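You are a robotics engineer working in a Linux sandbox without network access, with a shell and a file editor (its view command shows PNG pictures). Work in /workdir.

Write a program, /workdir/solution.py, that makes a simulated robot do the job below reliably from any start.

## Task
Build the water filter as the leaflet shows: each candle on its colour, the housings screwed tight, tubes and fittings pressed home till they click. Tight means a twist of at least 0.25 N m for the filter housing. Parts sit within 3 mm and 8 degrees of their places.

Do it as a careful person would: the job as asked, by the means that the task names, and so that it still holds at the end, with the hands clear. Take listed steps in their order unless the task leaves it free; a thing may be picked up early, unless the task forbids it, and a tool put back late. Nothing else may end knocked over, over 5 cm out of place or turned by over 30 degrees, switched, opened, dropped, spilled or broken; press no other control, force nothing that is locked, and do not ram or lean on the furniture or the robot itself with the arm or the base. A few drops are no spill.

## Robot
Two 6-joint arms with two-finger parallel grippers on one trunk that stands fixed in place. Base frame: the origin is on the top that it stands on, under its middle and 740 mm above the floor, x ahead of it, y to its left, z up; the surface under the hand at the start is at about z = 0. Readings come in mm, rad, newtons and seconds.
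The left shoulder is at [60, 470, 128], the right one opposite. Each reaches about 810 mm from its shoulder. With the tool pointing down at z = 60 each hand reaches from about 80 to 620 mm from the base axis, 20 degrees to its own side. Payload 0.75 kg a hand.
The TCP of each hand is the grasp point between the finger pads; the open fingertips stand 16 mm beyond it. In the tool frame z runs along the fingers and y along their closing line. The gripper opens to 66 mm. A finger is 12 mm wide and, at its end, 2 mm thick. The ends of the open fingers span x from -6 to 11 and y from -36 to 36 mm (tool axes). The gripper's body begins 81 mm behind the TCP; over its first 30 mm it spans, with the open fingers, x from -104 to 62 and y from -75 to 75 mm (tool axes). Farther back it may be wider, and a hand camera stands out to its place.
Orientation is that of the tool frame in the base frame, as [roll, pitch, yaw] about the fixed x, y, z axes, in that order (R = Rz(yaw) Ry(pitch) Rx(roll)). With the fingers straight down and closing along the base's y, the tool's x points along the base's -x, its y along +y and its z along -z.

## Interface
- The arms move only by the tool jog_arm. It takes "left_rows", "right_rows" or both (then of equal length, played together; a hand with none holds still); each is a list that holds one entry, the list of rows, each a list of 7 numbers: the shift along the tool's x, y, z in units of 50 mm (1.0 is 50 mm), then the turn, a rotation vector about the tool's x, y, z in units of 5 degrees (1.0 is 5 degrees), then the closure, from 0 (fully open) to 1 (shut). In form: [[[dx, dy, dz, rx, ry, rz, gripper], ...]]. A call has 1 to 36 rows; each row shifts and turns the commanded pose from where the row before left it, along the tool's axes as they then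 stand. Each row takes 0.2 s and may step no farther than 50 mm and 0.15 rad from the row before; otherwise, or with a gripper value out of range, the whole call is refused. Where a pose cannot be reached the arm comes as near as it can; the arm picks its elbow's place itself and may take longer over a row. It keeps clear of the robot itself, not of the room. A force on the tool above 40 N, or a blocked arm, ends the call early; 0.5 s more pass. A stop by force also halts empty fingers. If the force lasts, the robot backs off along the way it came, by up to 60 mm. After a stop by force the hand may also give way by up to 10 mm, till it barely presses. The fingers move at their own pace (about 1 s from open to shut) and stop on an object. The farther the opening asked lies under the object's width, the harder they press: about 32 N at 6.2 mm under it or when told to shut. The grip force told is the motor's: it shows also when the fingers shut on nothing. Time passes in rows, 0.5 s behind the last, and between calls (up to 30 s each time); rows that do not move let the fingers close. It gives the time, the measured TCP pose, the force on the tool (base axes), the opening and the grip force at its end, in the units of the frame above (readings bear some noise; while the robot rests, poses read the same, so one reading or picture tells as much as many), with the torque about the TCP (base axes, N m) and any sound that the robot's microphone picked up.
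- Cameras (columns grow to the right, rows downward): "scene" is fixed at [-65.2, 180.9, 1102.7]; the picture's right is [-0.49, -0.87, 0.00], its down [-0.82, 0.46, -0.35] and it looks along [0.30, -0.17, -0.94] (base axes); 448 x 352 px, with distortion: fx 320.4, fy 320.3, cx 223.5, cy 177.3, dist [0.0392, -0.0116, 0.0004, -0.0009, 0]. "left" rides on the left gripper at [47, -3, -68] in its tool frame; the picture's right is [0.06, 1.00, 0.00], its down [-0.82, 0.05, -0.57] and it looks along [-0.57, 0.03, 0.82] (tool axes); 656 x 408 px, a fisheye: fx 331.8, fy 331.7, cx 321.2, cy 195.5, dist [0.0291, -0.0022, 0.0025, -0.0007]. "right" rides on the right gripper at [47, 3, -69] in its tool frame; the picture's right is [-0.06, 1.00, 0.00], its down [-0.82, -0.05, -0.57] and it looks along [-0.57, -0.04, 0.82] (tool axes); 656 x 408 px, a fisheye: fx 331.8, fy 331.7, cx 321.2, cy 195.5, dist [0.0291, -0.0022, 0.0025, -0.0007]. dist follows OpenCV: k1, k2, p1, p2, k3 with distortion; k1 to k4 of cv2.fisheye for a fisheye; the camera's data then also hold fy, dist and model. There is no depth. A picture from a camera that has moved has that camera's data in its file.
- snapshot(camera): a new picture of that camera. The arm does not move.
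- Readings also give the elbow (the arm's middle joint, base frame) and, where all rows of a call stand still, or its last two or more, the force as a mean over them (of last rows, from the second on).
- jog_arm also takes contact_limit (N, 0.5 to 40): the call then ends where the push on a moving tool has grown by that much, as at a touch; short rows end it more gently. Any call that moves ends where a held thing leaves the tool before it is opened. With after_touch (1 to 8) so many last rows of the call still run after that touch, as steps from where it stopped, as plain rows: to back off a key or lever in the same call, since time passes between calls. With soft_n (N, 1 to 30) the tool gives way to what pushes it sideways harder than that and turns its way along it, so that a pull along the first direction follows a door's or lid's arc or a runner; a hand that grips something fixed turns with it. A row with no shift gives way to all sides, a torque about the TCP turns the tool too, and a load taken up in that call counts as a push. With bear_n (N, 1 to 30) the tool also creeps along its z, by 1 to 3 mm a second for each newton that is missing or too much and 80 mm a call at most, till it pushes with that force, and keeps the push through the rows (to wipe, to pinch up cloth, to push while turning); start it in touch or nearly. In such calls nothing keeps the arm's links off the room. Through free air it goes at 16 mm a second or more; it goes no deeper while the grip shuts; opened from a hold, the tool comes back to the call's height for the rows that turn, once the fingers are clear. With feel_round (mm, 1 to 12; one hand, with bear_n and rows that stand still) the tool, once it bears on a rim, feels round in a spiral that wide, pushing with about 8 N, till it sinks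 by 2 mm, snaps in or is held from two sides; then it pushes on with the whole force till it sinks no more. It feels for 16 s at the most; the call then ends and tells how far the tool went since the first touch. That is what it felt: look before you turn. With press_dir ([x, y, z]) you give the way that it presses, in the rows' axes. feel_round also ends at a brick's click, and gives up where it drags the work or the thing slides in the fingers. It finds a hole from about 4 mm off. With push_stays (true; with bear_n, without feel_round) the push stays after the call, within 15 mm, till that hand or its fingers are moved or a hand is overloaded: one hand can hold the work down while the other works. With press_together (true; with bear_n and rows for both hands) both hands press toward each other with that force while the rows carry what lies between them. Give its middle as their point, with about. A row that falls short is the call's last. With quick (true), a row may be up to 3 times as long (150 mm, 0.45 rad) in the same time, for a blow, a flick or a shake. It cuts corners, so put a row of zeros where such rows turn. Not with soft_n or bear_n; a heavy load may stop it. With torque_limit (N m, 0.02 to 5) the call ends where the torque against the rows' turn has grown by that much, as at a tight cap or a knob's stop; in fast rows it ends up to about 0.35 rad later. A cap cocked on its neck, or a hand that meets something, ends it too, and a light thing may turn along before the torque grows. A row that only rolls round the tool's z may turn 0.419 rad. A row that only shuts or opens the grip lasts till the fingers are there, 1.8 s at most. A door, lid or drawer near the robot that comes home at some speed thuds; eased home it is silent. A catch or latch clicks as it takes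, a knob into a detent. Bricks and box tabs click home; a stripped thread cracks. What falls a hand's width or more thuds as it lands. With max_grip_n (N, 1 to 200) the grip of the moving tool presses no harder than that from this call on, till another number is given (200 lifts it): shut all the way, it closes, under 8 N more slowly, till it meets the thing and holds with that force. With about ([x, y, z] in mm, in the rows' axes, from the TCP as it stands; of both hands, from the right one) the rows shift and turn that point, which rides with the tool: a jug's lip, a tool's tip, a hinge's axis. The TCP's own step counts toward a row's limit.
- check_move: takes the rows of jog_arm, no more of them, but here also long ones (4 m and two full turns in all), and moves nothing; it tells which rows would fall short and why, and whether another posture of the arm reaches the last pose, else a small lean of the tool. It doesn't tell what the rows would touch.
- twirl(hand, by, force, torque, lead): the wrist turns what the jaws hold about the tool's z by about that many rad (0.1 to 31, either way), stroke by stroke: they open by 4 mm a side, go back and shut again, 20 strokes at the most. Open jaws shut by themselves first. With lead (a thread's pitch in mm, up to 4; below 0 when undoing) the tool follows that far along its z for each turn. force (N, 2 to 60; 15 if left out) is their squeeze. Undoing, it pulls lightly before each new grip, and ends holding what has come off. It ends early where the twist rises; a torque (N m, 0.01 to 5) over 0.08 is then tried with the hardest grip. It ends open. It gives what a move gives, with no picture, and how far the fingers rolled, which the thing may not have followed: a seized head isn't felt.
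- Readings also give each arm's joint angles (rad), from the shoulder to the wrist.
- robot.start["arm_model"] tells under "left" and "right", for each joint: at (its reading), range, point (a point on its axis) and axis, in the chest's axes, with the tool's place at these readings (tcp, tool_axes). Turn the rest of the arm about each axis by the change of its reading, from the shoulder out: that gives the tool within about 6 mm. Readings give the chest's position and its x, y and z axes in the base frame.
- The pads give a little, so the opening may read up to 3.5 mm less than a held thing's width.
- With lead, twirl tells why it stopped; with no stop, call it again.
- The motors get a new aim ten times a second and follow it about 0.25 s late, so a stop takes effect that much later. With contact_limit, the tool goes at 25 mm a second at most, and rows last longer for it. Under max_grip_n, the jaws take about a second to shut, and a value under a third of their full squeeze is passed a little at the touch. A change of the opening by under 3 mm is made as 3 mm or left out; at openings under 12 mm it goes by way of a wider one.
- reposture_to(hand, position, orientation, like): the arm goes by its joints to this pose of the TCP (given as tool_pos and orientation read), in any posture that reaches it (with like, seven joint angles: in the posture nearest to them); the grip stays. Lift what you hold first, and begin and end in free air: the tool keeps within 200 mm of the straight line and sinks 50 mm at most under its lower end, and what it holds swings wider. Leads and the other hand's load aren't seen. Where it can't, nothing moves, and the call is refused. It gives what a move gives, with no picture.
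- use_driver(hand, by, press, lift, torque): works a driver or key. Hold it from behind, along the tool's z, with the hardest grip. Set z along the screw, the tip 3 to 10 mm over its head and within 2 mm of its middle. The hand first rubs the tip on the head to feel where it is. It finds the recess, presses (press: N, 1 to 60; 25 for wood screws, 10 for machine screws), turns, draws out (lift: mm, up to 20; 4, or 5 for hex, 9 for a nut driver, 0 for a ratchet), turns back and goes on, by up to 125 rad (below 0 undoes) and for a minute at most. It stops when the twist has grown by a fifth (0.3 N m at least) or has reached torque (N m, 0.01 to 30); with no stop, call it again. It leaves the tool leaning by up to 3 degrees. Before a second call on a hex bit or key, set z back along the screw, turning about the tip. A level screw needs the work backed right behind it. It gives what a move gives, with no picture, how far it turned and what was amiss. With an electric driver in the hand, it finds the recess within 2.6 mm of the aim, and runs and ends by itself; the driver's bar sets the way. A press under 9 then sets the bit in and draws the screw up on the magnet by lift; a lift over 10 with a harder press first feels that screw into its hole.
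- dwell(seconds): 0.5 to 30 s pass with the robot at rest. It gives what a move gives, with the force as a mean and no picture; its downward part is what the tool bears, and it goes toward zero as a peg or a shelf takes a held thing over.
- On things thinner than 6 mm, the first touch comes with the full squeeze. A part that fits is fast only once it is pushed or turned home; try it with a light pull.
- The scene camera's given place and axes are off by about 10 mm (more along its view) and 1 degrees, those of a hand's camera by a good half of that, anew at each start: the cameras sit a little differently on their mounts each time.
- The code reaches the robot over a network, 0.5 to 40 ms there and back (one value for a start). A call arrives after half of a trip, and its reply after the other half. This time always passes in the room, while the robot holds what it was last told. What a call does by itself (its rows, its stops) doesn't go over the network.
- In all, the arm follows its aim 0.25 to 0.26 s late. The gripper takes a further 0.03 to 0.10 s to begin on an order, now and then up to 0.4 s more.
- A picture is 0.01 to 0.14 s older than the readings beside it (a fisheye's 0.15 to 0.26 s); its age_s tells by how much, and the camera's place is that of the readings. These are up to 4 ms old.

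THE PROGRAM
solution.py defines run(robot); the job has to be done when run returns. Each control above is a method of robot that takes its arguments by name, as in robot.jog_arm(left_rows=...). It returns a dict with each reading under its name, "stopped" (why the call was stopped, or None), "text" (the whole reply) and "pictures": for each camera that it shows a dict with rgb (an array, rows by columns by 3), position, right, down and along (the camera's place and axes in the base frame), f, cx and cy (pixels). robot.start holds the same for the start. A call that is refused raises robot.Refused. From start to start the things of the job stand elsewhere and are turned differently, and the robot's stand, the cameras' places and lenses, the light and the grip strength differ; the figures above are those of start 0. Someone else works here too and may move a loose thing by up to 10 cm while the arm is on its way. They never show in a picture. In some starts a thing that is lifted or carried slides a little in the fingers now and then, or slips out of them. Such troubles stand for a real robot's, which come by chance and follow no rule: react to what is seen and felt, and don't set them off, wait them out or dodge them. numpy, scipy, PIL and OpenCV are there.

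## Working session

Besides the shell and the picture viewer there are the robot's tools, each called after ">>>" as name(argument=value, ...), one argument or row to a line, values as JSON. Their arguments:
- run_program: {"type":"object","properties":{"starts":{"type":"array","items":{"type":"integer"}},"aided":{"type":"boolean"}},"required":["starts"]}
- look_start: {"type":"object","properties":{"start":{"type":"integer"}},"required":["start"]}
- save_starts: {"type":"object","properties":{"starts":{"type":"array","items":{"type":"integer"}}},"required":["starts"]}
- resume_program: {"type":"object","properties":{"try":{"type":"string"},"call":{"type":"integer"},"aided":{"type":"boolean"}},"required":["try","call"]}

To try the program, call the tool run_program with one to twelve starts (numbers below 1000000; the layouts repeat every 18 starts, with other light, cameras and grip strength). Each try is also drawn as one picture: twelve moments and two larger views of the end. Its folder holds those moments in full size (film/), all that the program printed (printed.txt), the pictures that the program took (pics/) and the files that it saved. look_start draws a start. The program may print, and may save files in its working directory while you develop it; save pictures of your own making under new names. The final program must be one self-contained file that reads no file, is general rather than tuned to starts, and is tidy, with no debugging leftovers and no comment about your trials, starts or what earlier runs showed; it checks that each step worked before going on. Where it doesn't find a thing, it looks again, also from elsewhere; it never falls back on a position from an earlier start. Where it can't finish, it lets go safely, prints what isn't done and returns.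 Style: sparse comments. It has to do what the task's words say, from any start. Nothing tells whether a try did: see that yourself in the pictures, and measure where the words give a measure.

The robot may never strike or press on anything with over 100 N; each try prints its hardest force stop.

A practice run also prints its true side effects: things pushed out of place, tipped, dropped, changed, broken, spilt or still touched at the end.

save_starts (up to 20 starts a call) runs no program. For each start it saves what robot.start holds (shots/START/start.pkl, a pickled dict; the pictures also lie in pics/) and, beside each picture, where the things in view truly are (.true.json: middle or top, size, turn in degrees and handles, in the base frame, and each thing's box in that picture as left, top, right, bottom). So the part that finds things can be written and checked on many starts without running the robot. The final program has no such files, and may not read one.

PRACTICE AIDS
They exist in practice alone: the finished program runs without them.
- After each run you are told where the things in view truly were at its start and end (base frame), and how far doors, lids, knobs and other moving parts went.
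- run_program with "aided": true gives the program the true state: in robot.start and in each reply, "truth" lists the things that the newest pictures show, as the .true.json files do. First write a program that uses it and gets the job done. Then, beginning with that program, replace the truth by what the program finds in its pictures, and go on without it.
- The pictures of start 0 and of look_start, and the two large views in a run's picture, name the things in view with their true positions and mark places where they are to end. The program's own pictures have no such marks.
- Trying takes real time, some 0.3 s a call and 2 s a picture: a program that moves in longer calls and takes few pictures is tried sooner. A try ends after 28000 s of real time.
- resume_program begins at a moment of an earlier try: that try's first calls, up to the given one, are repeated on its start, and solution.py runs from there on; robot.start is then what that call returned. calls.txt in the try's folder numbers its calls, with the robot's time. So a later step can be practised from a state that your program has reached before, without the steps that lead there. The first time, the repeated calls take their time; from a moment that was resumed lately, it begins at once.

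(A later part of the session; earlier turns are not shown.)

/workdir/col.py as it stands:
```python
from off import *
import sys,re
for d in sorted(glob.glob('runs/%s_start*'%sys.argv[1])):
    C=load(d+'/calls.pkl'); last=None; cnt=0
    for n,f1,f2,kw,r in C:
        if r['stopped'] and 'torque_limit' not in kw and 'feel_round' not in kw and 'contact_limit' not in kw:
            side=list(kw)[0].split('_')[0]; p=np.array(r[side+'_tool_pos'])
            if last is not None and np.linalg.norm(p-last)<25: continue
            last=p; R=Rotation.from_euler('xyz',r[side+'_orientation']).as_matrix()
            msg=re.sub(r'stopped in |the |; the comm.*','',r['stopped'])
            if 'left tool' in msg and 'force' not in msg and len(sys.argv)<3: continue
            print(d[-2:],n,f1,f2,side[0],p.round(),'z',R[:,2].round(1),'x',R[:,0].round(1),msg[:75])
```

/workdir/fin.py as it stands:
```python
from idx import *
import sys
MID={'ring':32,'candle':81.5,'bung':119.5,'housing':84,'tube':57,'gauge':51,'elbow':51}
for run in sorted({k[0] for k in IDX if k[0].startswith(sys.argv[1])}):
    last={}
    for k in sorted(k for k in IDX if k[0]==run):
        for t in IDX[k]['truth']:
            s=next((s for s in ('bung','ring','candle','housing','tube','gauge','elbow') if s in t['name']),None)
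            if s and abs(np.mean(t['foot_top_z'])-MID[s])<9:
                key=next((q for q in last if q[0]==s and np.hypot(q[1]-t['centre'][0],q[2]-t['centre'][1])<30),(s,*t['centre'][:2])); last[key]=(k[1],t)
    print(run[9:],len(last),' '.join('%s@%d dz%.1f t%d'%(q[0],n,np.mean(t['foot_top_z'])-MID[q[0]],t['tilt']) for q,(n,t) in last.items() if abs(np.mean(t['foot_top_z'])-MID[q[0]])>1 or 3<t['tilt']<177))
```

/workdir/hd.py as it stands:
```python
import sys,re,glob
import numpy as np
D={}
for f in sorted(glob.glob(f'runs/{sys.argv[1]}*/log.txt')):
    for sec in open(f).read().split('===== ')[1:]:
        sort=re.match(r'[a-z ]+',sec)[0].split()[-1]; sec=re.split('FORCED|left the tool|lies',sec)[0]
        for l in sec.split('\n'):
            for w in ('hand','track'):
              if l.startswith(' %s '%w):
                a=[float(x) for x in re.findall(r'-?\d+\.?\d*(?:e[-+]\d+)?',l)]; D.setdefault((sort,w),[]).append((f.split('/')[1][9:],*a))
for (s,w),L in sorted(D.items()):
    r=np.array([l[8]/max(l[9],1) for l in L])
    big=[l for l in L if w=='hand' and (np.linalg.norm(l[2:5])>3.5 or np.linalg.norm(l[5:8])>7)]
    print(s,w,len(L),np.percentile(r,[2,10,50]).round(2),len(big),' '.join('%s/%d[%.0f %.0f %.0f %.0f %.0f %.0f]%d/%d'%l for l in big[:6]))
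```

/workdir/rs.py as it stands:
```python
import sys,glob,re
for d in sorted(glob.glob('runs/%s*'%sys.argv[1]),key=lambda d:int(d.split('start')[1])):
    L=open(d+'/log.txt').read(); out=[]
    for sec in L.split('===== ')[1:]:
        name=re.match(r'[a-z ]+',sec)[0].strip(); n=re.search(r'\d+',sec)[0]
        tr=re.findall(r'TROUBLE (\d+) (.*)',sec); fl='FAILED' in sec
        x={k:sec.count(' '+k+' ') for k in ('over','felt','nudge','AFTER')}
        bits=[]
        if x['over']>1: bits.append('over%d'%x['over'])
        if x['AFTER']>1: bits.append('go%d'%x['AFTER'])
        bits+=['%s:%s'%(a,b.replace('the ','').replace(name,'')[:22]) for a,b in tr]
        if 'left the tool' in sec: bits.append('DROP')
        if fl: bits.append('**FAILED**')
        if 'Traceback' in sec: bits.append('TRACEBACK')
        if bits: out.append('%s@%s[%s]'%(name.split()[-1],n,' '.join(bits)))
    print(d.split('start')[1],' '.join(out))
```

>>> run_program(
  starts=[61,62,63,64,65,66,67,68,69,70,71,72],
  aided=true,
)

```text
start 61: the program ran to its end; ended at 1136 s after 881 calls; force stops 0; side effects: none; picture: runs/030_start61/film.png
truly, at the start (base frame, mm): sealing ring middle [255.0, -472.0, 18.0], turned -94.0 degrees; sediment candle middle [434.0, -120.0, 38.0], turned -97.0 degrees; candle bung middle [235.0, -553.0, 14.0], turned -91.0 degrees; sealing ring middle [343.0, -479.0, 18.0], turned -94.0 degrees; carbon candle middle [416.0, 15.0, 38.0], turned -101.0 degrees; candle bung middle [293.0, -554.0, 14.0], turned -91.0 degrees; sealing ring middle [430.0, -485.0, 18.0], turned -94.0 degrees; mineral candle middle [420.0, -56.0, 38.0], turned -114.0 degrees; candle bung middle [351.0, -555.0, 14.0], turned -91.0 degrees;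 filter housing middle [431.0, -192.0, 50.0], turned -86.0 degrees; filter housing middle [428.0, -268.0, 50.0], turned -92.0 degrees; filter housing middle [404.0, -389.0, 50.0], turned -119.0 degrees; link tube middle [272.0, 102.0, 32.0], turned -88.0 degrees; link tube middle [322.0, 104.0, 32.0], turned -88.0 degrees; inlet elbow middle [415.0, 91.0, 25.0], turned -88.0 degrees; pressure gauge middle [378.0, 132.0, 26.0], turned -88.0 degrees
truly, at the end (base frame, mm): sealing ring middle [303.0, -88.0, 32.0], turned -36.0 degrees; sediment candle middle [303.0, -89.0, 82.0], turned -118.0 degrees; candle bung middle [304.0, -89.0, 120.0], turned 0.0 degrees; sealing ring middle [303.0, -179.0, 32.0], turned -46.0 degrees; carbon candle middle [303.0, -178.0, 82.0], turned -115.0 degrees; candle bung middle [303.0, -179.0, 120.0], turned -78.0 degrees; sealing ring middle [302.0, -268.0, 32.0], turned -66.0 degrees; mineral candle middle [302.0, -269.0, 82.0], turned -114.0 degrees; candle bung middle [302.0, -268.0, 120.0], turned -90.0 degrees; filter housing middle [303.0, -269.0, 84.0], turned -91.0 degrees; filter housing middle [303.0, -179.0, 84.0], turned -117.0 degrees; filter housing middle [303.0, -89.0, 84.0], turned -79.0 degrees; link tube middle [236.0, -224.0, 57.0], turned -90.0 degrees; link tube middle [236.0, -134.0, 57.0], turned -91.0 degrees; inlet elbow middle [304.0, -24.0, 51.0], turned -91.0 degrees; pressure gauge middle [236.0, -58.0, 51.0], turned -91.0 degrees

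start 62: the program ran to its end; ended at 1176 s after 918 calls; force stops 0; side effects: none; picture: runs/030_start62/film.png
truly, at the start (base frame, mm): sealing ring middle [220.0, -461.0, 18.0], turned -91.0 degrees; sediment candle middle [408.0, -128.0, 38.0], turned -97.0 degrees; candle bung middle [168.0, -583.0, 14.0], turned -73.0 degrees; sealing ring middle [308.0, -462.0, 18.0], turned -91.0 degrees; carbon candle middle [391.0, 46.0, 38.0], turned -103.0 degrees; candle bung middle [224.0, -566.0, 14.0], turned -73.0 degrees; sealing ring middle [396.0, -464.0, 18.0], turned -91.0 degrees; mineral candle middle [415.0, -71.0, 38.0], turned -92.0 degrees; candle bung middle [279.0, -549.0, 14.0], turned -73.0 degrees; filter housing middle [401.0, -204.0, 50.0], turned -98.0 degrees; filter housing middle [404.0, -311.0, 50.0], turned -83.0 degrees; filter housing middle [404.0, -392.0, 50.0], turned -91.0 degrees; link tube middle [121.0, 56.0, 32.0], turned -71.0 degrees; link tube middle [168.0, 72.0, 32.0], turned -71.0 degrees; inlet elbow middle [261.0, 87.0, 25.0], turned -71.0 degrees; pressure gauge middle [214.0, 115.0, 26.0], turned -71.0 degrees
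truly, at the end (base frame, mm): sealing ring middle [307.0, -102.0, 32.0], turned -25.0 degrees; sediment candle middle [307.0, -101.0, 82.0], turned -113.0 degrees; candle bung middle [308.0, -102.0, 120.0], turned -146.0 degrees; sealing ring middle [305.0, -191.0, 32.0], turned -47.0 degrees; carbon candle middle [305.0, -191.0, 82.0], turned -126.0 degrees; candle bung middle [304.0, -191.0, 120.0], turned -77.0 degrees; sealing ring middle [303.0, -282.0, 32.0], turned -61.0 degrees; mineral candle middle [302.0, -281.0, 82.0], turned -109.0 degrees; candle bung middle [303.0, -281.0, 120.0], turned -87.0 degrees; filter housing middle [302.0, -282.0, 84.0], turned -91.0 degrees; filter housing middle [305.0, -192.0, 84.0], turned -68.0 degrees; filter housing middle [307.0, -102.0, 84.0], turned -89.0 degrees; link tube middle [237.0, -235.0, 57.0], turned -91.0 degrees; link tube middle [239.0, -145.0, 57.0], turned -92.0 degrees; inlet elbow middle [309.0, -37.0, 51.0], turned -91.0 degrees; pressure gauge middle [241.0, -70.0, 51.0], turned -93.0 degrees

start 63: the program ran to its end; ended at 1351 s after 1040 calls; force stops 0; side effects: none; picture: runs/030_start63/film.png
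truly, at the start (base frame, mm): sealing ring middle [198.0, -441.0, 18.0], turned -88.0 degrees; sediment candle middle [456.0, -116.0, 38.0], turned -92.0 degrees; candle bung middle [269.0, -547.0, 14.0], turned -81.0 degrees; sealing ring middle [286.0, -439.0, 18.0], turned -88.0 degrees; carbon candle middle [423.0, 31.0, 38.0], turned -100.0 degrees; candle bung middle [326.0, -538.0, 14.0], turned -81.0 degrees; sealing ring middle [374.0, -436.0, 18.0], turned -88.0 degrees; mineral candle middle [391.0, -33.0, 38.0], turned -78.0 degrees; candle bung middle [384.0, -529.0, 14.0], turned -81.0 degrees; filter housing middle [470.0, -181.0, 50.0], turned -85.0 degrees; filter housing middle [423.0, -264.0, 50.0], turned -84.0 degrees; filter housing middle [454.0, -375.0, 50.0], turned -86.0 degrees; link tube middle [214.0, 156.0, 32.0], turned -97.0 degrees; link tube middle [263.0, 149.0, 32.0], turned -97.0 degrees; inlet elbow middle [353.0, 121.0, 25.0], turned -97.0 degrees; pressure gauge middle [323.0, 167.0, 26.0], turned -97.0 degrees
truly, at the end (base frame, mm): sealing ring middle [316.0, -71.0, 32.0], turned -53.0 degrees; sediment candle middle [316.0, -70.0, 82.0], turned -77.0 degrees; candle bung middle [315.0, -71.0, 120.0], turned 10.0 degrees; sealing ring middle [320.0, -160.0, 32.0], turned -38.0 degrees; carbon candle middle [319.0, -160.0, 82.0], turned -99.0 degrees; candle bung middle [319.0, -161.0, 120.0], turned -79.0 degrees; sealing ring middle [324.0, -250.0, 32.0], turned -55.0 degrees; mineral candle middle [324.0, -250.0, 82.0], turned -106.0 degrees; candle bung middle [325.0, -250.0, 120.0], turned -107.0 degrees; filter housing middle [324.0, -250.0, 84.0], turned -82.0 degrees; filter housing middle [320.0, -160.0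, 84.0], turned -73.0 degrees; filter housing middle [316.0, -70.0, 84.0], turned -38.0 degrees; link tube middle [209.0, 161.0, 48.0], turned -100.0 degrees; link tube middle [251.0, -119.0, 57.0], turned -87.0 degrees; inlet elbow middle [313.0, -6.0, 51.0], turned -88.0 degrees; pressure gauge middle [248.0, -44.0, 51.0], turned -87.0 degrees

start 64: the program ran to its end; ended at 1267 s after 961 calls; force stops 0; side effects: none; picture: runs/030_start64/film.png
truly, at the start (base frame, mm): sealing ring middle [273.0, -441.0, 18.0], turned -93.0 degrees; sediment candle middle [376.0, -103.0, 38.0], turned -91.0 degrees; candle bung middle [176.0, -562.0, 14.0], turned -88.0 degrees; sealing ring middle [361.0, -446.0, 18.0], turned -93.0 degrees; carbon candle middle [384.0, -26.0, 38.0], turned -68.0 degrees; candle bung middle [234.0, -560.0, 14.0], turned -88.0 degrees; sealing ring middle [449.0, -451.0, 18.0], turned -93.0 degrees; mineral candle middle [449.0, -76.0, 38.0], turned -82.0 degrees; candle bung middle [292.0, -558.0, 14.0], turned -88.0 degrees; filter housing middle [403.0, -174.0, 50.0], turned -74.0 degrees; filter housing middle [415.0, -267.0, 50.0], turned -91.0 degrees; filter housing middle [424.0, -349.0, 50.0], turned -82.0 degrees; link tube middle [294.0, 125.0, 32.0], turned -75.0 degrees; link tube middle [342.0, 138.0, 32.0], turned -75.0 degrees; inlet elbow middle [437.0, 146.0, 25.0], turned -75.0 degrees; pressure gauge middle [391.0, 177.0, 26.0], turned -75.0 degrees
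truly, at the end (base frame, mm): sealing ring middle [295.0, -77.0, 32.0], turned -37.0 degrees; sediment candle middle [295.0, -77.0, 82.0], turned -121.0 degrees; candle bung middle [295.0, -77.0, 120.0], turned -171.0 degrees; sealing ring middle [301.0, -167.0, 32.0], turned -42.0 degrees; carbon candle middle [301.0, -167.0, 82.0], turned -81.0 degrees; candle bung middle [302.0, -166.0, 120.0], turned -104.0 degrees; sealing ring middle [308.0, -256.0, 32.0], turned -57.0 degrees; mineral candle middle [307.0, -256.0, 82.0], turned -79.0 degrees; candle bung middle [308.0, -256.0, 120.0], turned -126.0 degrees; filter housing middle [308.0, -256.0, 84.0], turned -63.0 degrees; filter housing middle [301.0, -166.0, 84.0], turned -93.0 degrees; filter housing middle [295.0, -77.0, 84.0], turned -114.0 degrees; link tube middle [238.0, -217.0, 57.0], turned -86.0 degrees; link tube middle [232.0, -127.0, 57.0], turned -85.0 degrees; inlet elbow middle [291.0, -12.0, 51.0], turned -87.0 degrees; pressure gauge middle [226.0, -51.0, 51.0], turned -85.0 degrees

start 65: the program ran to its end; ended at 1153 s after 875 calls; force stops 0; side effects: none; picture: runs/030_start65/film.png
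truly, at the start (base frame, mm): sealing ring middle [240.0, -486.0, 18.0], turned -89.0 degrees; sediment candle middle [408.0, -134.0, 38.0], turned -90.0 degrees; candle bung middle [245.0, -592.0, 14.0], turned -73.0 degrees; sealing ring middle [328.0, -484.0, 18.0], turned -89.0 degrees; carbon candle middle [451.0, 17.0, 38.0], turned -80.0 degrees; candle bung middle [301.0, -575.0, 14.0], turned -73.0 degrees; sealing ring middle [416.0, -481.0, 18.0], turned -89.0 degrees; mineral candle middle [418.0, -57.0, 38.0], turned -98.0 degrees; candle bung middle [356.0, -559.0, 14.0], turned -73.0 degrees; filter housing middle [418.0, -217.0, 50.0], turned -81.0 degrees; filter housing middle [419.0, -302.0, 50.0], turned -75.0 degrees; filter housing middle [395.0, -400.0, 50.0], turned -87.0 degrees; link tube middle [230.0, 118.0, 32.0], turned -87.0 degrees; link tube middle [279.0, 120.0, 32.0], turned -87.0 degrees; inlet elbow middle [373.0, 109.0, 25.0], turned -87.0 degrees; pressure gauge middle [335.0, 149.0, 26.0], turned -87.0 degrees
truly, at the end (base frame, mm): sealing ring middle [297.0, -110.0, 32.0], turned -30.0 degrees; sediment candle middle [297.0, -109.0, 82.0], turned -89.0 degrees; candle bung middle [297.0, -110.0, 120.0], turned -148.0 degrees; sealing ring middle [298.0, -200.0, 32.0], turned -27.0 degrees; carbon candle middle [298.0, -199.0, 82.0], turned -94.0 degrees; candle bung middle [298.0, -199.0, 120.0], turned -87.0 degrees; sealing ring middle [299.0, -290.0, 32.0], turned -31.0 degrees; mineral candle middle [299.0, -289.0, 82.0], turned -113.0 degrees; candle bung middle [299.0, -289.0, 120.0], turned -105.0 degrees; filter housing middle [299.0, -290.0, 84.0], turned -78.0 degrees; filter housing middle [298.0,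 -200.0, 84.0], turned -81.0 degrees; filter housing middle [297.0, -110.0, 84.0], turned -41.0 degrees; link tube middle [232.0, -246.0, 57.0], turned -89.0 degrees; link tube middle [231.0, -156.0, 57.0], turned -89.0 degrees; inlet elbow middle [296.0, -45.0, 51.0], turned -90.0 degrees; pressure gauge middle [230.0, -81.0, 51.0], turned -91.0 degrees

start 66: the program ran to its end; ended at 1285 s after 979 calls; force stops 0; side effects: none; picture: runs/030_start66/film.png
truly, at the start (base frame, mm): sealing ring middle [236.0, -454.0, 18.0], turned -87.0 degrees; sediment candle middle [405.0, -103.0, 38.0], turned -87.0 degrees; candle bung middle [260.0, -570.0, 14.0], turned -89.0 degrees; sealing ring middle [324.0, -450.0, 18.0], turned -87.0 degrees; carbon candle middle [404.0, 56.0, 38.0], turned -97.0 degrees; candle bung middle [318.0, -569.0, 14.0], turned -89.0 degrees; sealing ring middle [412.0, -446.0, 18.0], turned -87.0 degrees; mineral candle middle [408.0, -22.0, 38.0], turned -83.0 degrees; candle bung middle [376.0, -568.0, 14.0], turned -89.0 degrees; filter housing middle [413.0, -180.0, 50.0], turned -92.0 degrees; filter housing middle [398.0, -275.0, 50.0], turned -87.0 degrees; filter housing middle [407.0, -361.0, 50.0], turned -87.0 degrees; link tube middle [124.0, 68.0, 32.0], turned -80.0 degrees; link tube middle [173.0, 77.0, 32.0], turned -80.0 degrees; inlet elbow middle [268.0, 77.0, 25.0], turned -80.0 degrees; pressure gauge middle [225.0, 112.0, 26.0], turned -80.0 degrees
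truly, at the end (base frame, mm): sealing ring middle [302.0, -81.0, 32.0], turned -41.0 degrees; sediment candle middle [303.0, -80.0, 82.0], turned -101.0 degrees; candle bung middle [303.0, -80.0, 120.0], turned 167.0 degrees; sealing ring middle [306.0, -171.0, 32.0], turned -45.0 degrees; carbon candle middle [305.0, -171.0, 82.0], turned -143.0 degrees; candle bung middle [306.0, -170.0, 120.0], turned -161.0 degrees; sealing ring middle [309.0, -261.0, 32.0], turned -33.0 degrees; mineral candle middle [309.0, -260.0, 82.0], turned -101.0 degrees; candle bung middle [310.0, -260.0, 120.0], turned -117.0 degrees; filter housing middle [309.0, -261.0, 84.0], turned -81.0 degrees; filter housing middle [306.0, -171.0, 84.0], turned -129.0 degrees; filter housing middle [303.0, -81.0, 84.0], turned -110.0 degrees; link tube middle [241.0, -219.0, 57.0], turned -87.0 degrees; link tube middle [237.0, -129.0, 57.0], turned -87.0 degrees; inlet elbow middle [300.0, -16.0, 51.0], turned -88.0 degrees; pressure gauge middle [235.0, -53.0, 51.0], turned -88.0 degrees

start 67: the program ran to its end; ended at 1178 s after 947 calls; force stops 0; side effects: none; picture: runs/030_start67/film.png
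truly, at the start (base frame, mm): sealing ring middle [207.0, -471.0, 18.0], turned -91.0 degrees; sediment candle middle [385.0, -99.0, 38.0], turned -98.0 degrees; candle bung middle [195.0, -581.0, 14.0], turned -87.0 degrees; sealing ring middle [295.0, -472.0, 18.0], turned -91.0 degrees; carbon candle middle [456.0, -93.0, 38.0], turned -85.0 degrees; candle bung middle [253.0, -577.0, 14.0], turned -87.0 degrees; sealing ring middle [383.0, -473.0, 18.0], turned -91.0 degrees; mineral candle middle [391.0, -39.0, 38.0], turned -90.0 degrees; candle bung middle [311.0, -574.0, 14.0], turned -87.0 degrees; filter housing middle [419.0, -181.0, 50.0], turned -84.0 degrees; filter housing middle [397.0, -263.0, 50.0], turned -87.0 degrees; filter housing middle [444.0, -358.0, 50.0], turned -117.0 degrees; link tube middle [244.0, 128.0, 32.0], turned -95.0 degrees; link tube middle [294.0, 124.0, 32.0], turned -95.0 degrees; inlet elbow middle [385.0, 100.0, 25.0], turned -95.0 degrees; pressure gauge middle [353.0, 145.0, 26.0], turned -95.0 degrees
truly, at the end (base frame, mm): sealing ring middle [286.0, -89.0, 32.0], turned -52.0 degrees; sediment candle middle [286.0, -89.0, 82.0], turned -96.0 degrees; candle bung middle [286.0, -89.0, 120.0], turned -176.0 degrees; sealing ring middle [290.0, -179.0, 32.0], turned -44.0 degrees; carbon candle middle [290.0, -179.0, 82.0], turned -71.0 degrees; candle bung middle [290.0, -179.0, 120.0], turned -105.0 degrees; sealing ring middle [295.0, -269.0, 32.0], turned -42.0 degrees; mineral candle middle [294.0, -269.0, 82.0], turned -104.0 degrees; candle bung middle [295.0, -269.0, 120.0], turned -94.0 degrees; filter housing middle [290.0, -179.0, 84.0], turned -81.0 degrees; filter housing middle [295.0, -269.0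, 84.0], turned -67.0 degrees; filter housing middle [286.0, -89.0, 84.0], turned -77.0 degrees; link tube middle [226.0, -228.0, 57.0], turned -87.0 degrees; link tube middle [221.0, -138.0, 57.0], turned -87.0 degrees; inlet elbow middle [283.0, -24.0, 51.0], turned -88.0 degrees; pressure gauge middle [218.0, -62.0, 51.0], turned -88.0 degrees

start 68: the program ran to its end; ended at 1165 s after 878 calls; force stops 0; side effects: none; picture: runs/030_start68/film.png
truly, at the start (base frame, mm): sealing ring middle [361.0, -456.0, 18.0], turned -86.0 degrees; sediment candle middle [405.0, -112.0, 38.0], turned -89.0 degrees; candle bung middle [199.0, -556.0, 14.0], turned -90.0 degrees; sealing ring middle [448.0, -449.0, 18.0], turned -86.0 degrees; carbon candle middle [446.0, -37.0, 38.0], turned -56.0 degrees; candle bung middle [257.0, -556.0, 14.0], turned -90.0 degrees; sealing ring middle [536.0, -443.0, 18.0], turned -86.0 degrees; mineral candle middle [460.0, -101.0, 38.0], turned -77.0 degrees; candle bung middle [315.0, -557.0, 14.0], turned -90.0 degrees; filter housing middle [412.0, -184.0, 50.0], turned -108.0 degrees; filter housing middle [436.0, -280.0, 50.0], turned -101.0 degrees; filter housing middle [440.0, -359.0, 50.0], turned -89.0 degrees; link tube middle [122.0, 101.0, 32.0], turned -95.0 degrees; link tube middle [171.0, 96.0, 32.0], turned -95.0 degrees; inlet elbow middle [263.0, 72.0, 25.0], turned -95.0 degrees; pressure gauge middle [230.0, 117.0, 26.0], turned -95.0 degrees
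truly, at the end (base frame, mm): sealing ring middle [314.0, -86.0, 32.0], turned -8.0 degrees; sediment candle middle [314.0, -86.0, 82.0], turned -86.0 degrees; candle bung middle [313.0, -87.0, 120.0], turned -165.0 degrees; sealing ring middle [315.0, -176.0, 32.0], turned -43.0 degrees; carbon candle middle [315.0, -176.0, 82.0], turned -84.0 degrees; candle bung middle [315.0, -176.0, 120.0], turned -116.0 degrees; sealing ring middle [316.0, -266.0, 32.0], turned -75.0 degrees; mineral candle middle [316.0, -266.0, 82.0], turned -74.0 degrees; candle bung middle [316.0, -267.0, 120.0], turned -118.0 degrees; filter housing middle [316.0, -266.0, 84.0], turned -95.0 degrees; filter housing middle [315.0, -176.0, 84.0], turned -107.0 degrees; filter housing middle [314.0, -86.0, 84.0], turned -86.0 degrees; link tube middle [248.0, -221.0, 57.0], turned 91.0 degrees; link tube middle [247.0, -132.0, 57.0], turned -89.0 degrees; inlet elbow middle [312.0, -21.0, 51.0], turned -86.0 degrees; pressure gauge middle [246.0, -57.0, 51.0], turned -91.0 degrees

start 69: the program ran to its end; ended at 1229 s after 943 calls; force stops 0; side effects: none; picture: runs/030_start69/film.png
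truly, at the start (base frame, mm): sealing ring middle [284.0, -464.0, 18.0], turned -85.0 degrees; sediment candle middle [392.0, -55.0, 38.0], turned -88.0 degrees; candle bung middle [173.0, -570.0, 14.0], turned -85.0 degrees; sealing ring middle [371.0, -456.0, 18.0], turned -85.0 degrees; carbon candle middle [458.0, 14.0, 38.0], turned -79.0 degrees; candle bung middle [231.0, -565.0, 14.0], turned -85.0 degrees; sealing ring middle [459.0, -447.0, 18.0], turned -85.0 degrees; mineral candle middle [453.0, -42.0, 38.0], turned -90.0 degrees; candle bung middle [288.0, -560.0, 14.0], turned -85.0 degrees; filter housing middle [404.0, -180.0, 50.0], turned -85.0 degrees; filter housing middle [415.0, -257.0, 50.0], turned -97.0 degrees; filter housing middle [457.0, -345.0, 50.0], turned -74.0 degrees; link tube middle [260.0, 119.0, 32.0], turned -87.0 degrees; link tube middle [310.0, 121.0, 32.0], turned -87.0 degrees; inlet elbow middle [404.0, 109.0, 25.0], turned -87.0 degrees; pressure gauge middle [366.0, 150.0, 26.0], turned -87.0 degrees
truly, at the end (base frame, mm): sealing ring middle [304.0, -92.0, 32.0], turned -22.0 degrees; sediment candle middle [304.0, -92.0, 82.0], turned -80.0 degrees; candle bung middle [304.0, -92.0, 120.0], turned -168.0 degrees; sealing ring middle [312.0, -181.0, 32.0], turned -40.0 degrees; carbon candle middle [313.0, -181.0, 82.0], turned -119.0 degrees; candle bung middle [312.0, -182.0, 120.0], turned -97.0 degrees; sealing ring middle [320.0, -271.0, 32.0], turned -41.0 degrees; mineral candle middle [321.0, -271.0, 82.0], turned -98.0 degrees; candle bung middle [320.0, -271.0, 120.0], turned -104.0 degrees; filter housing middle [321.0, -271.0, 84.0], turned -85.0 degrees; filter housing middle [304.0, -92.0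, 84.0], turned -110.0 degrees; filter housing middle [313.0, -182.0, 84.0], turned -44.0 degrees; link tube middle [250.0, -233.0, 57.0], turned -85.0 degrees; link tube middle [242.0, -144.0, 57.0], turned -85.0 degrees; inlet elbow middle [298.0, -27.0, 51.0], turned -85.0 degrees; pressure gauge middle [235.0, -68.0, 51.0], turned -86.0 degrees

start 70: the program ran to its end; ended at 1403 s after 1032 calls; force stops 0; side effects: none; picture: runs/030_start70/film.png
truly, at the start (base frame, mm): sealing ring middle [255.0, -443.0, 18.0], turned -91.0 degrees; sediment candle middle [393.0, -94.0, 38.0], turned -79.0 degrees; candle bung middle [245.0, -544.0, 14.0], turned -95.0 degrees; sealing ring middle [343.0, -444.0, 18.0], turned -91.0 degrees; carbon candle middle [472.0, -22.0, 38.0], turned -93.0 degrees; candle bung middle [303.0, -549.0, 14.0], turned -95.0 degrees; sealing ring middle [431.0, -446.0, 18.0], turned -91.0 degrees; mineral candle middle [405.0, -26.0, 38.0], turned -86.0 degrees; candle bung middle [361.0, -554.0, 14.0], turned -95.0 degrees; filter housing middle [465.0, -173.0, 50.0], turned -92.0 degrees; filter housing middle [482.0, -256.0, 50.0], turned -82.0 degrees; filter housing middle [456.0, -342.0, 50.0], turned -93.0 degrees; link tube middle [277.0, 146.0, 32.0], turned -93.0 degrees; link tube middle [327.0, 144.0, 32.0], turned -93.0 degrees; inlet elbow middle [419.0, 123.0, 25.0], turned -93.0 degrees; pressure gauge middle [385.0, 167.0, 26.0], turned -93.0 degrees
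truly, at the end (base frame, mm): sealing ring middle [314.0, -74.0, 32.0], turned -26.0 degrees; sediment candle middle [314.0, -74.0, 82.0], turned -71.0 degrees; candle bung middle [314.0, -74.0, 120.0], turned -2.0 degrees; sealing ring middle [322.0, -164.0, 32.0], turned -48.0 degrees; carbon candle middle [321.0, -164.0, 82.0], turned -89.0 degrees; candle bung middle [321.0, -164.0, 120.0], turned -76.0 degrees; sealing ring middle [329.0, -254.0, 32.0], turned -56.0 degrees; mineral candle middle [329.0, -253.0, 82.0], turned -115.0 degrees; candle bung middle [328.0, -253.0, 120.0], turned -134.0 degrees; filter housing middle [321.0, -164.0, 84.0], turned -127.0 degrees; filter housing middle [329.0, -253.0, 84.0], turned -73.0 degrees; filter housing middle [314.0, -74.0, 84.0], turned 149.0 degrees; link tube middle [258.0, -215.0, 57.0], turned -86.0 degrees; link tube middle [251.0, -125.0, 57.0], turned -85.0 degrees; inlet elbow middle [308.0, -9.0, 51.0], turned -84.0 degrees; pressure gauge middle [245.0, -50.0, 51.0], turned -86.0 degrees

start 71: the program ran to its end; ended at 1184 s after 914 calls; force stops 0; side effects: none; picture: runs/030_start71/film.png
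truly, at the start (base frame, mm): sealing ring middle [287.0, -469.0, 18.0], turned -91.0 degrees; sediment candle middle [381.0, -118.0, 38.0], turned -94.0 degrees; candle bung middle [228.0, -582.0, 14.0], turned -74.0 degrees; sealing ring middle [375.0, -470.0, 18.0], turned -91.0 degrees; carbon candle middle [280.0, 29.0, 38.0], turned -111.0 degrees; candle bung middle [283.0, -566.0, 14.0], turned -74.0 degrees; sealing ring middle [463.0, -471.0, 18.0], turned -91.0 degrees; mineral candle middle [410.0, -55.0, 38.0], turned -81.0 degrees; candle bung middle [339.0, -549.0, 14.0], turned -74.0 degrees; filter housing middle [405.0, -196.0, 50.0], turned -84.0 degrees; filter housing middle [401.0, -295.0, 50.0], turned -96.0 degrees; filter housing middle [416.0, -381.0, 50.0], turned -88.0 degrees; link tube middle [289.0, 118.0, 32.0], turned -83.0 degrees; link tube middle [339.0, 124.0, 32.0], turned -83.0 degrees; inlet elbow middle [433.0, 118.0, 25.0], turned -83.0 degrees; pressure gauge middle [392.0, 156.0, 26.0], turned -83.0 degrees
truly, at the end (base frame, mm): sealing ring middle [301.0, -103.0, 32.0], turned -44.0 degrees; sediment candle middle [301.0, -103.0, 82.0], turned -102.0 degrees; candle bung middle [301.0, -102.0, 120.0], turned 3.0 degrees; sealing ring middle [306.0, -192.0, 32.0], turned -59.0 degrees; carbon candle middle [306.0, -192.0, 82.0], turned -132.0 degrees; candle bung middle [307.0, -191.0, 120.0], turned -87.0 degrees; sealing ring middle [310.0, -282.0, 32.0], turned -44.0 degrees; mineral candle middle [310.0, -282.0, 82.0], turned -90.0 degrees; candle bung middle [311.0, -282.0, 120.0], turned -100.0 degrees; filter housing middle [311.0, -282.0, 84.0], turned -66.0 degrees; filter housing middle [306.0, -192.0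, 84.0], turned -81.0 degrees; filter housing middle [301.0, -103.0, 84.0], turned -73.0 degrees; link tube middle [241.0, -242.0, 57.0], turned -87.0 degrees; link tube middle [237.0, -152.0, 57.0], turned -87.0 degrees; inlet elbow middle [298.0, -38.0, 51.0], turned -86.0 degrees; pressure gauge middle [233.0, -76.0, 51.0], turned -90.0 degrees

start 72: the program ran to its end; ended at 1192 s after 944 calls; force stops 0; side effects: none; picture: runs/030_start72/film.png
truly, at the start (base frame, mm): sealing ring middle [234.0, -460.0, 18.0], turned -86.0 degrees; sediment candle middle [420.0, -96.0, 38.0], turned -89.0 degrees; candle bung middle [254.0, -550.0, 14.0], turned -95.0 degrees; sealing ring middle [322.0, -454.0, 18.0], turned -86.0 degrees; carbon candle middle [335.0, 37.0, 38.0], turned -95.0 degrees; candle bung middle [312.0, -555.0, 14.0], turned -95.0 degrees; sealing ring middle [409.0, -448.0, 18.0], turned -86.0 degrees; mineral candle middle [388.0, -42.0, 38.0], turned -81.0 degrees; candle bung middle [370.0, -560.0, 14.0], turned -95.0 degrees; filter housing middle [407.0, -197.0, 50.0], turned -83.0 degrees; filter housing middle [408.0, -273.0, 50.0], turned -85.0 degrees; filter housing middle [414.0, -374.0, 50.0], turned -91.0 degrees; link tube middle [216.0, 143.0, 32.0], turned -93.0 degrees; link tube middle [266.0, 140.0, 32.0], turned -93.0 degrees; inlet elbow middle [358.0, 118.0, 25.0], turned -93.0 degrees; pressure gauge middle [324.0, 162.0, 26.0], turned -93.0 degrees
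truly, at the end (base frame, mm): sealing ring middle [308.0, -84.0, 32.0], turned -36.0 degrees; sediment candle middle [308.0, -84.0, 82.0], turned -104.0 degrees; candle bung middle [308.0, -83.0, 120.0], turned -3.0 degrees; sealing ring middle [312.0, -174.0, 32.0], turned -42.0 degrees; carbon candle middle [312.0, -174.0, 82.0], turned -104.0 degrees; candle bung middle [311.0, -174.0, 120.0], turned -93.0 degrees; sealing ring middle [316.0, -264.0, 32.0], turned -81.0 degrees; mineral candle middle [316.0, -264.0, 82.0], turned -94.0 degrees; candle bung middle [316.0, -263.0, 120.0], turned -111.0 degrees; filter housing middle [316.0, -264.0, 84.0], turned -59.0 degrees; filter housing middle [312.0, -174.0, 84.0], turned -101.0 degrees; filter housing middle [308.0, -84.0, 84.0], turned -49.0 degrees; link tube middle [247.0, -223.0, 57.0], turned -87.0 degrees; link tube middle [243.0, -133.0, 57.0], turned -87.0 degrees; inlet elbow middle [305.0, -19.0, 51.0], turned -88.0 degrees; pressure gauge middle [240.0, -57.0, 51.0], turned -87.0 degrees
```

```bash
cd /workdir && export OMP_NUM_THREADS=1 && python3 idx.py | tail -3; python3 rs.py 030; python3 fin.py 030; python3 col.py 030; python3 hd.py 030
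```

```text
10827
61 ring@61[go2] ring@144[go2]
62 ring@61[go3] ring@163[go2]
63 ring@61[go2] ring@117[go6] bung@386[over2] tube@761[787:a pose is out of reach 790:a pose is out of reach 793:a pose is out of reach 796:a pose is out of reach 799:a pose is out of reach 802:a pose is out of reach 805:a pose is out of reach 808:a pose is out of reach 811:a pose is out of reach 814:a pose is out of reach 817:a pose is out of reach 820:a pose is out of reach 823:a pose is out of reach 826:a pose is out of reach **FAILED**]
64 ring@61[go7]
65 ring@93[go2] knob@829[835: is not where it was]
66 ring@61[go6] ring@191[go2] bung@375[over2]
67 ring@61[go2] ring@113[go2] ring@164[go2]
68 ring@61[go3]
69 ring@61[go4] ring@183[go3]
70 ring@61[go2] ring@119[go5] housing@472[485:right arm was stopped  DROP]
71 ring@61[go2] ring@149[go3] tube@717[DROP] knob@872[878: is not where it was]
72 ring@61[go3] ring@160[go3]
61 16 
62 16 
63 17 tube@786 dz0.5 t15 tube@1028 dz-8.5 t0
64 16 
65 16 
66 16 
67 16 
68 16 
69 16 
70 16 
71 16 
72 16 
bung hand 76 [0.91 0.93 1.  ] 0 
bung track 72 [0.93 1.   1.  ] 0 
candle hand 72 [0.66 0.67 0.77] 1 66/351[4 -0 1 0 -0 -0]84/103
candle track 72 [0.69 0.73 0.83] 0 
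elbow hand 24 [0.79 0.82 0.92] 5 61/803[0 0 -0 0 -8 0]64/84 63/964[0 0 -3 -0 -9 -0]68/82 69/875[-1 0 -1 0 -9 0]82/83 70/951[0 -0 -2 -0 -9 -0]75/84 71/831[1 -0 -1 -0 -8 -0]74/84
elbow track 24 [0.69 0.71 0.79] 0 
gauge hand 24 [0.95 0.97 0.99] 0 
gauge track 24 [0.91 0.92 0.95] 0 
housing hand 70 [0.71 0.75 0.81] 0 
housing track 72 [0.65 0.71 0.78] 0 
knob hand 24 [0.92 0.93 0.99] 0 
knob track 26 [0.   0.75 1.  ] 0 
ring hand 36 [0.95 0.97 0.98] 0 
ring track 72 [0.89 0.94 0.98] 0 
slide track 8 [0.99 1.   1.  ] 0 
spout hand 24 [0.73 0.79 0.91] 5 62/866[4 0 -2 -0 -6 0]116/121 63/984[1 0 -4 -0 -2 0]93/103 67/892[2 -0 -4 -0 -2 0]119/125 68/828[2 -0 -5 -0 -2 0]123/126 69/894[1 -0 -4 -0 -1 0]94/98
spout track 48 [0.74 0.83 0.94] 0 
tube hand 44 [0.64 0.75 0.84] 2 63/786[-2 -1 0 -13 1 7]121/129 70/858[0 0 8 1 -1 -1]93/131
tube track 48 [0.8  0.84 0.92] 0 
```

```bash
cd /workdir; wc -l src/*.py; ls runs | tail -15
```

```text
   399 src/a_vision.py
   233 src/b_kit.py
   208 src/c_arm.py
    95 src/d_calib.py
   367 src/e_room.py
   809 src/f_job.py
  2111 total
029_start58
029_start59
029_start60
030_start61
030_start62
030_start63
030_start64
030_start65
030_start66
030_start67
030_start68
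030_start69
030_start70
030_start71
030_start72
```

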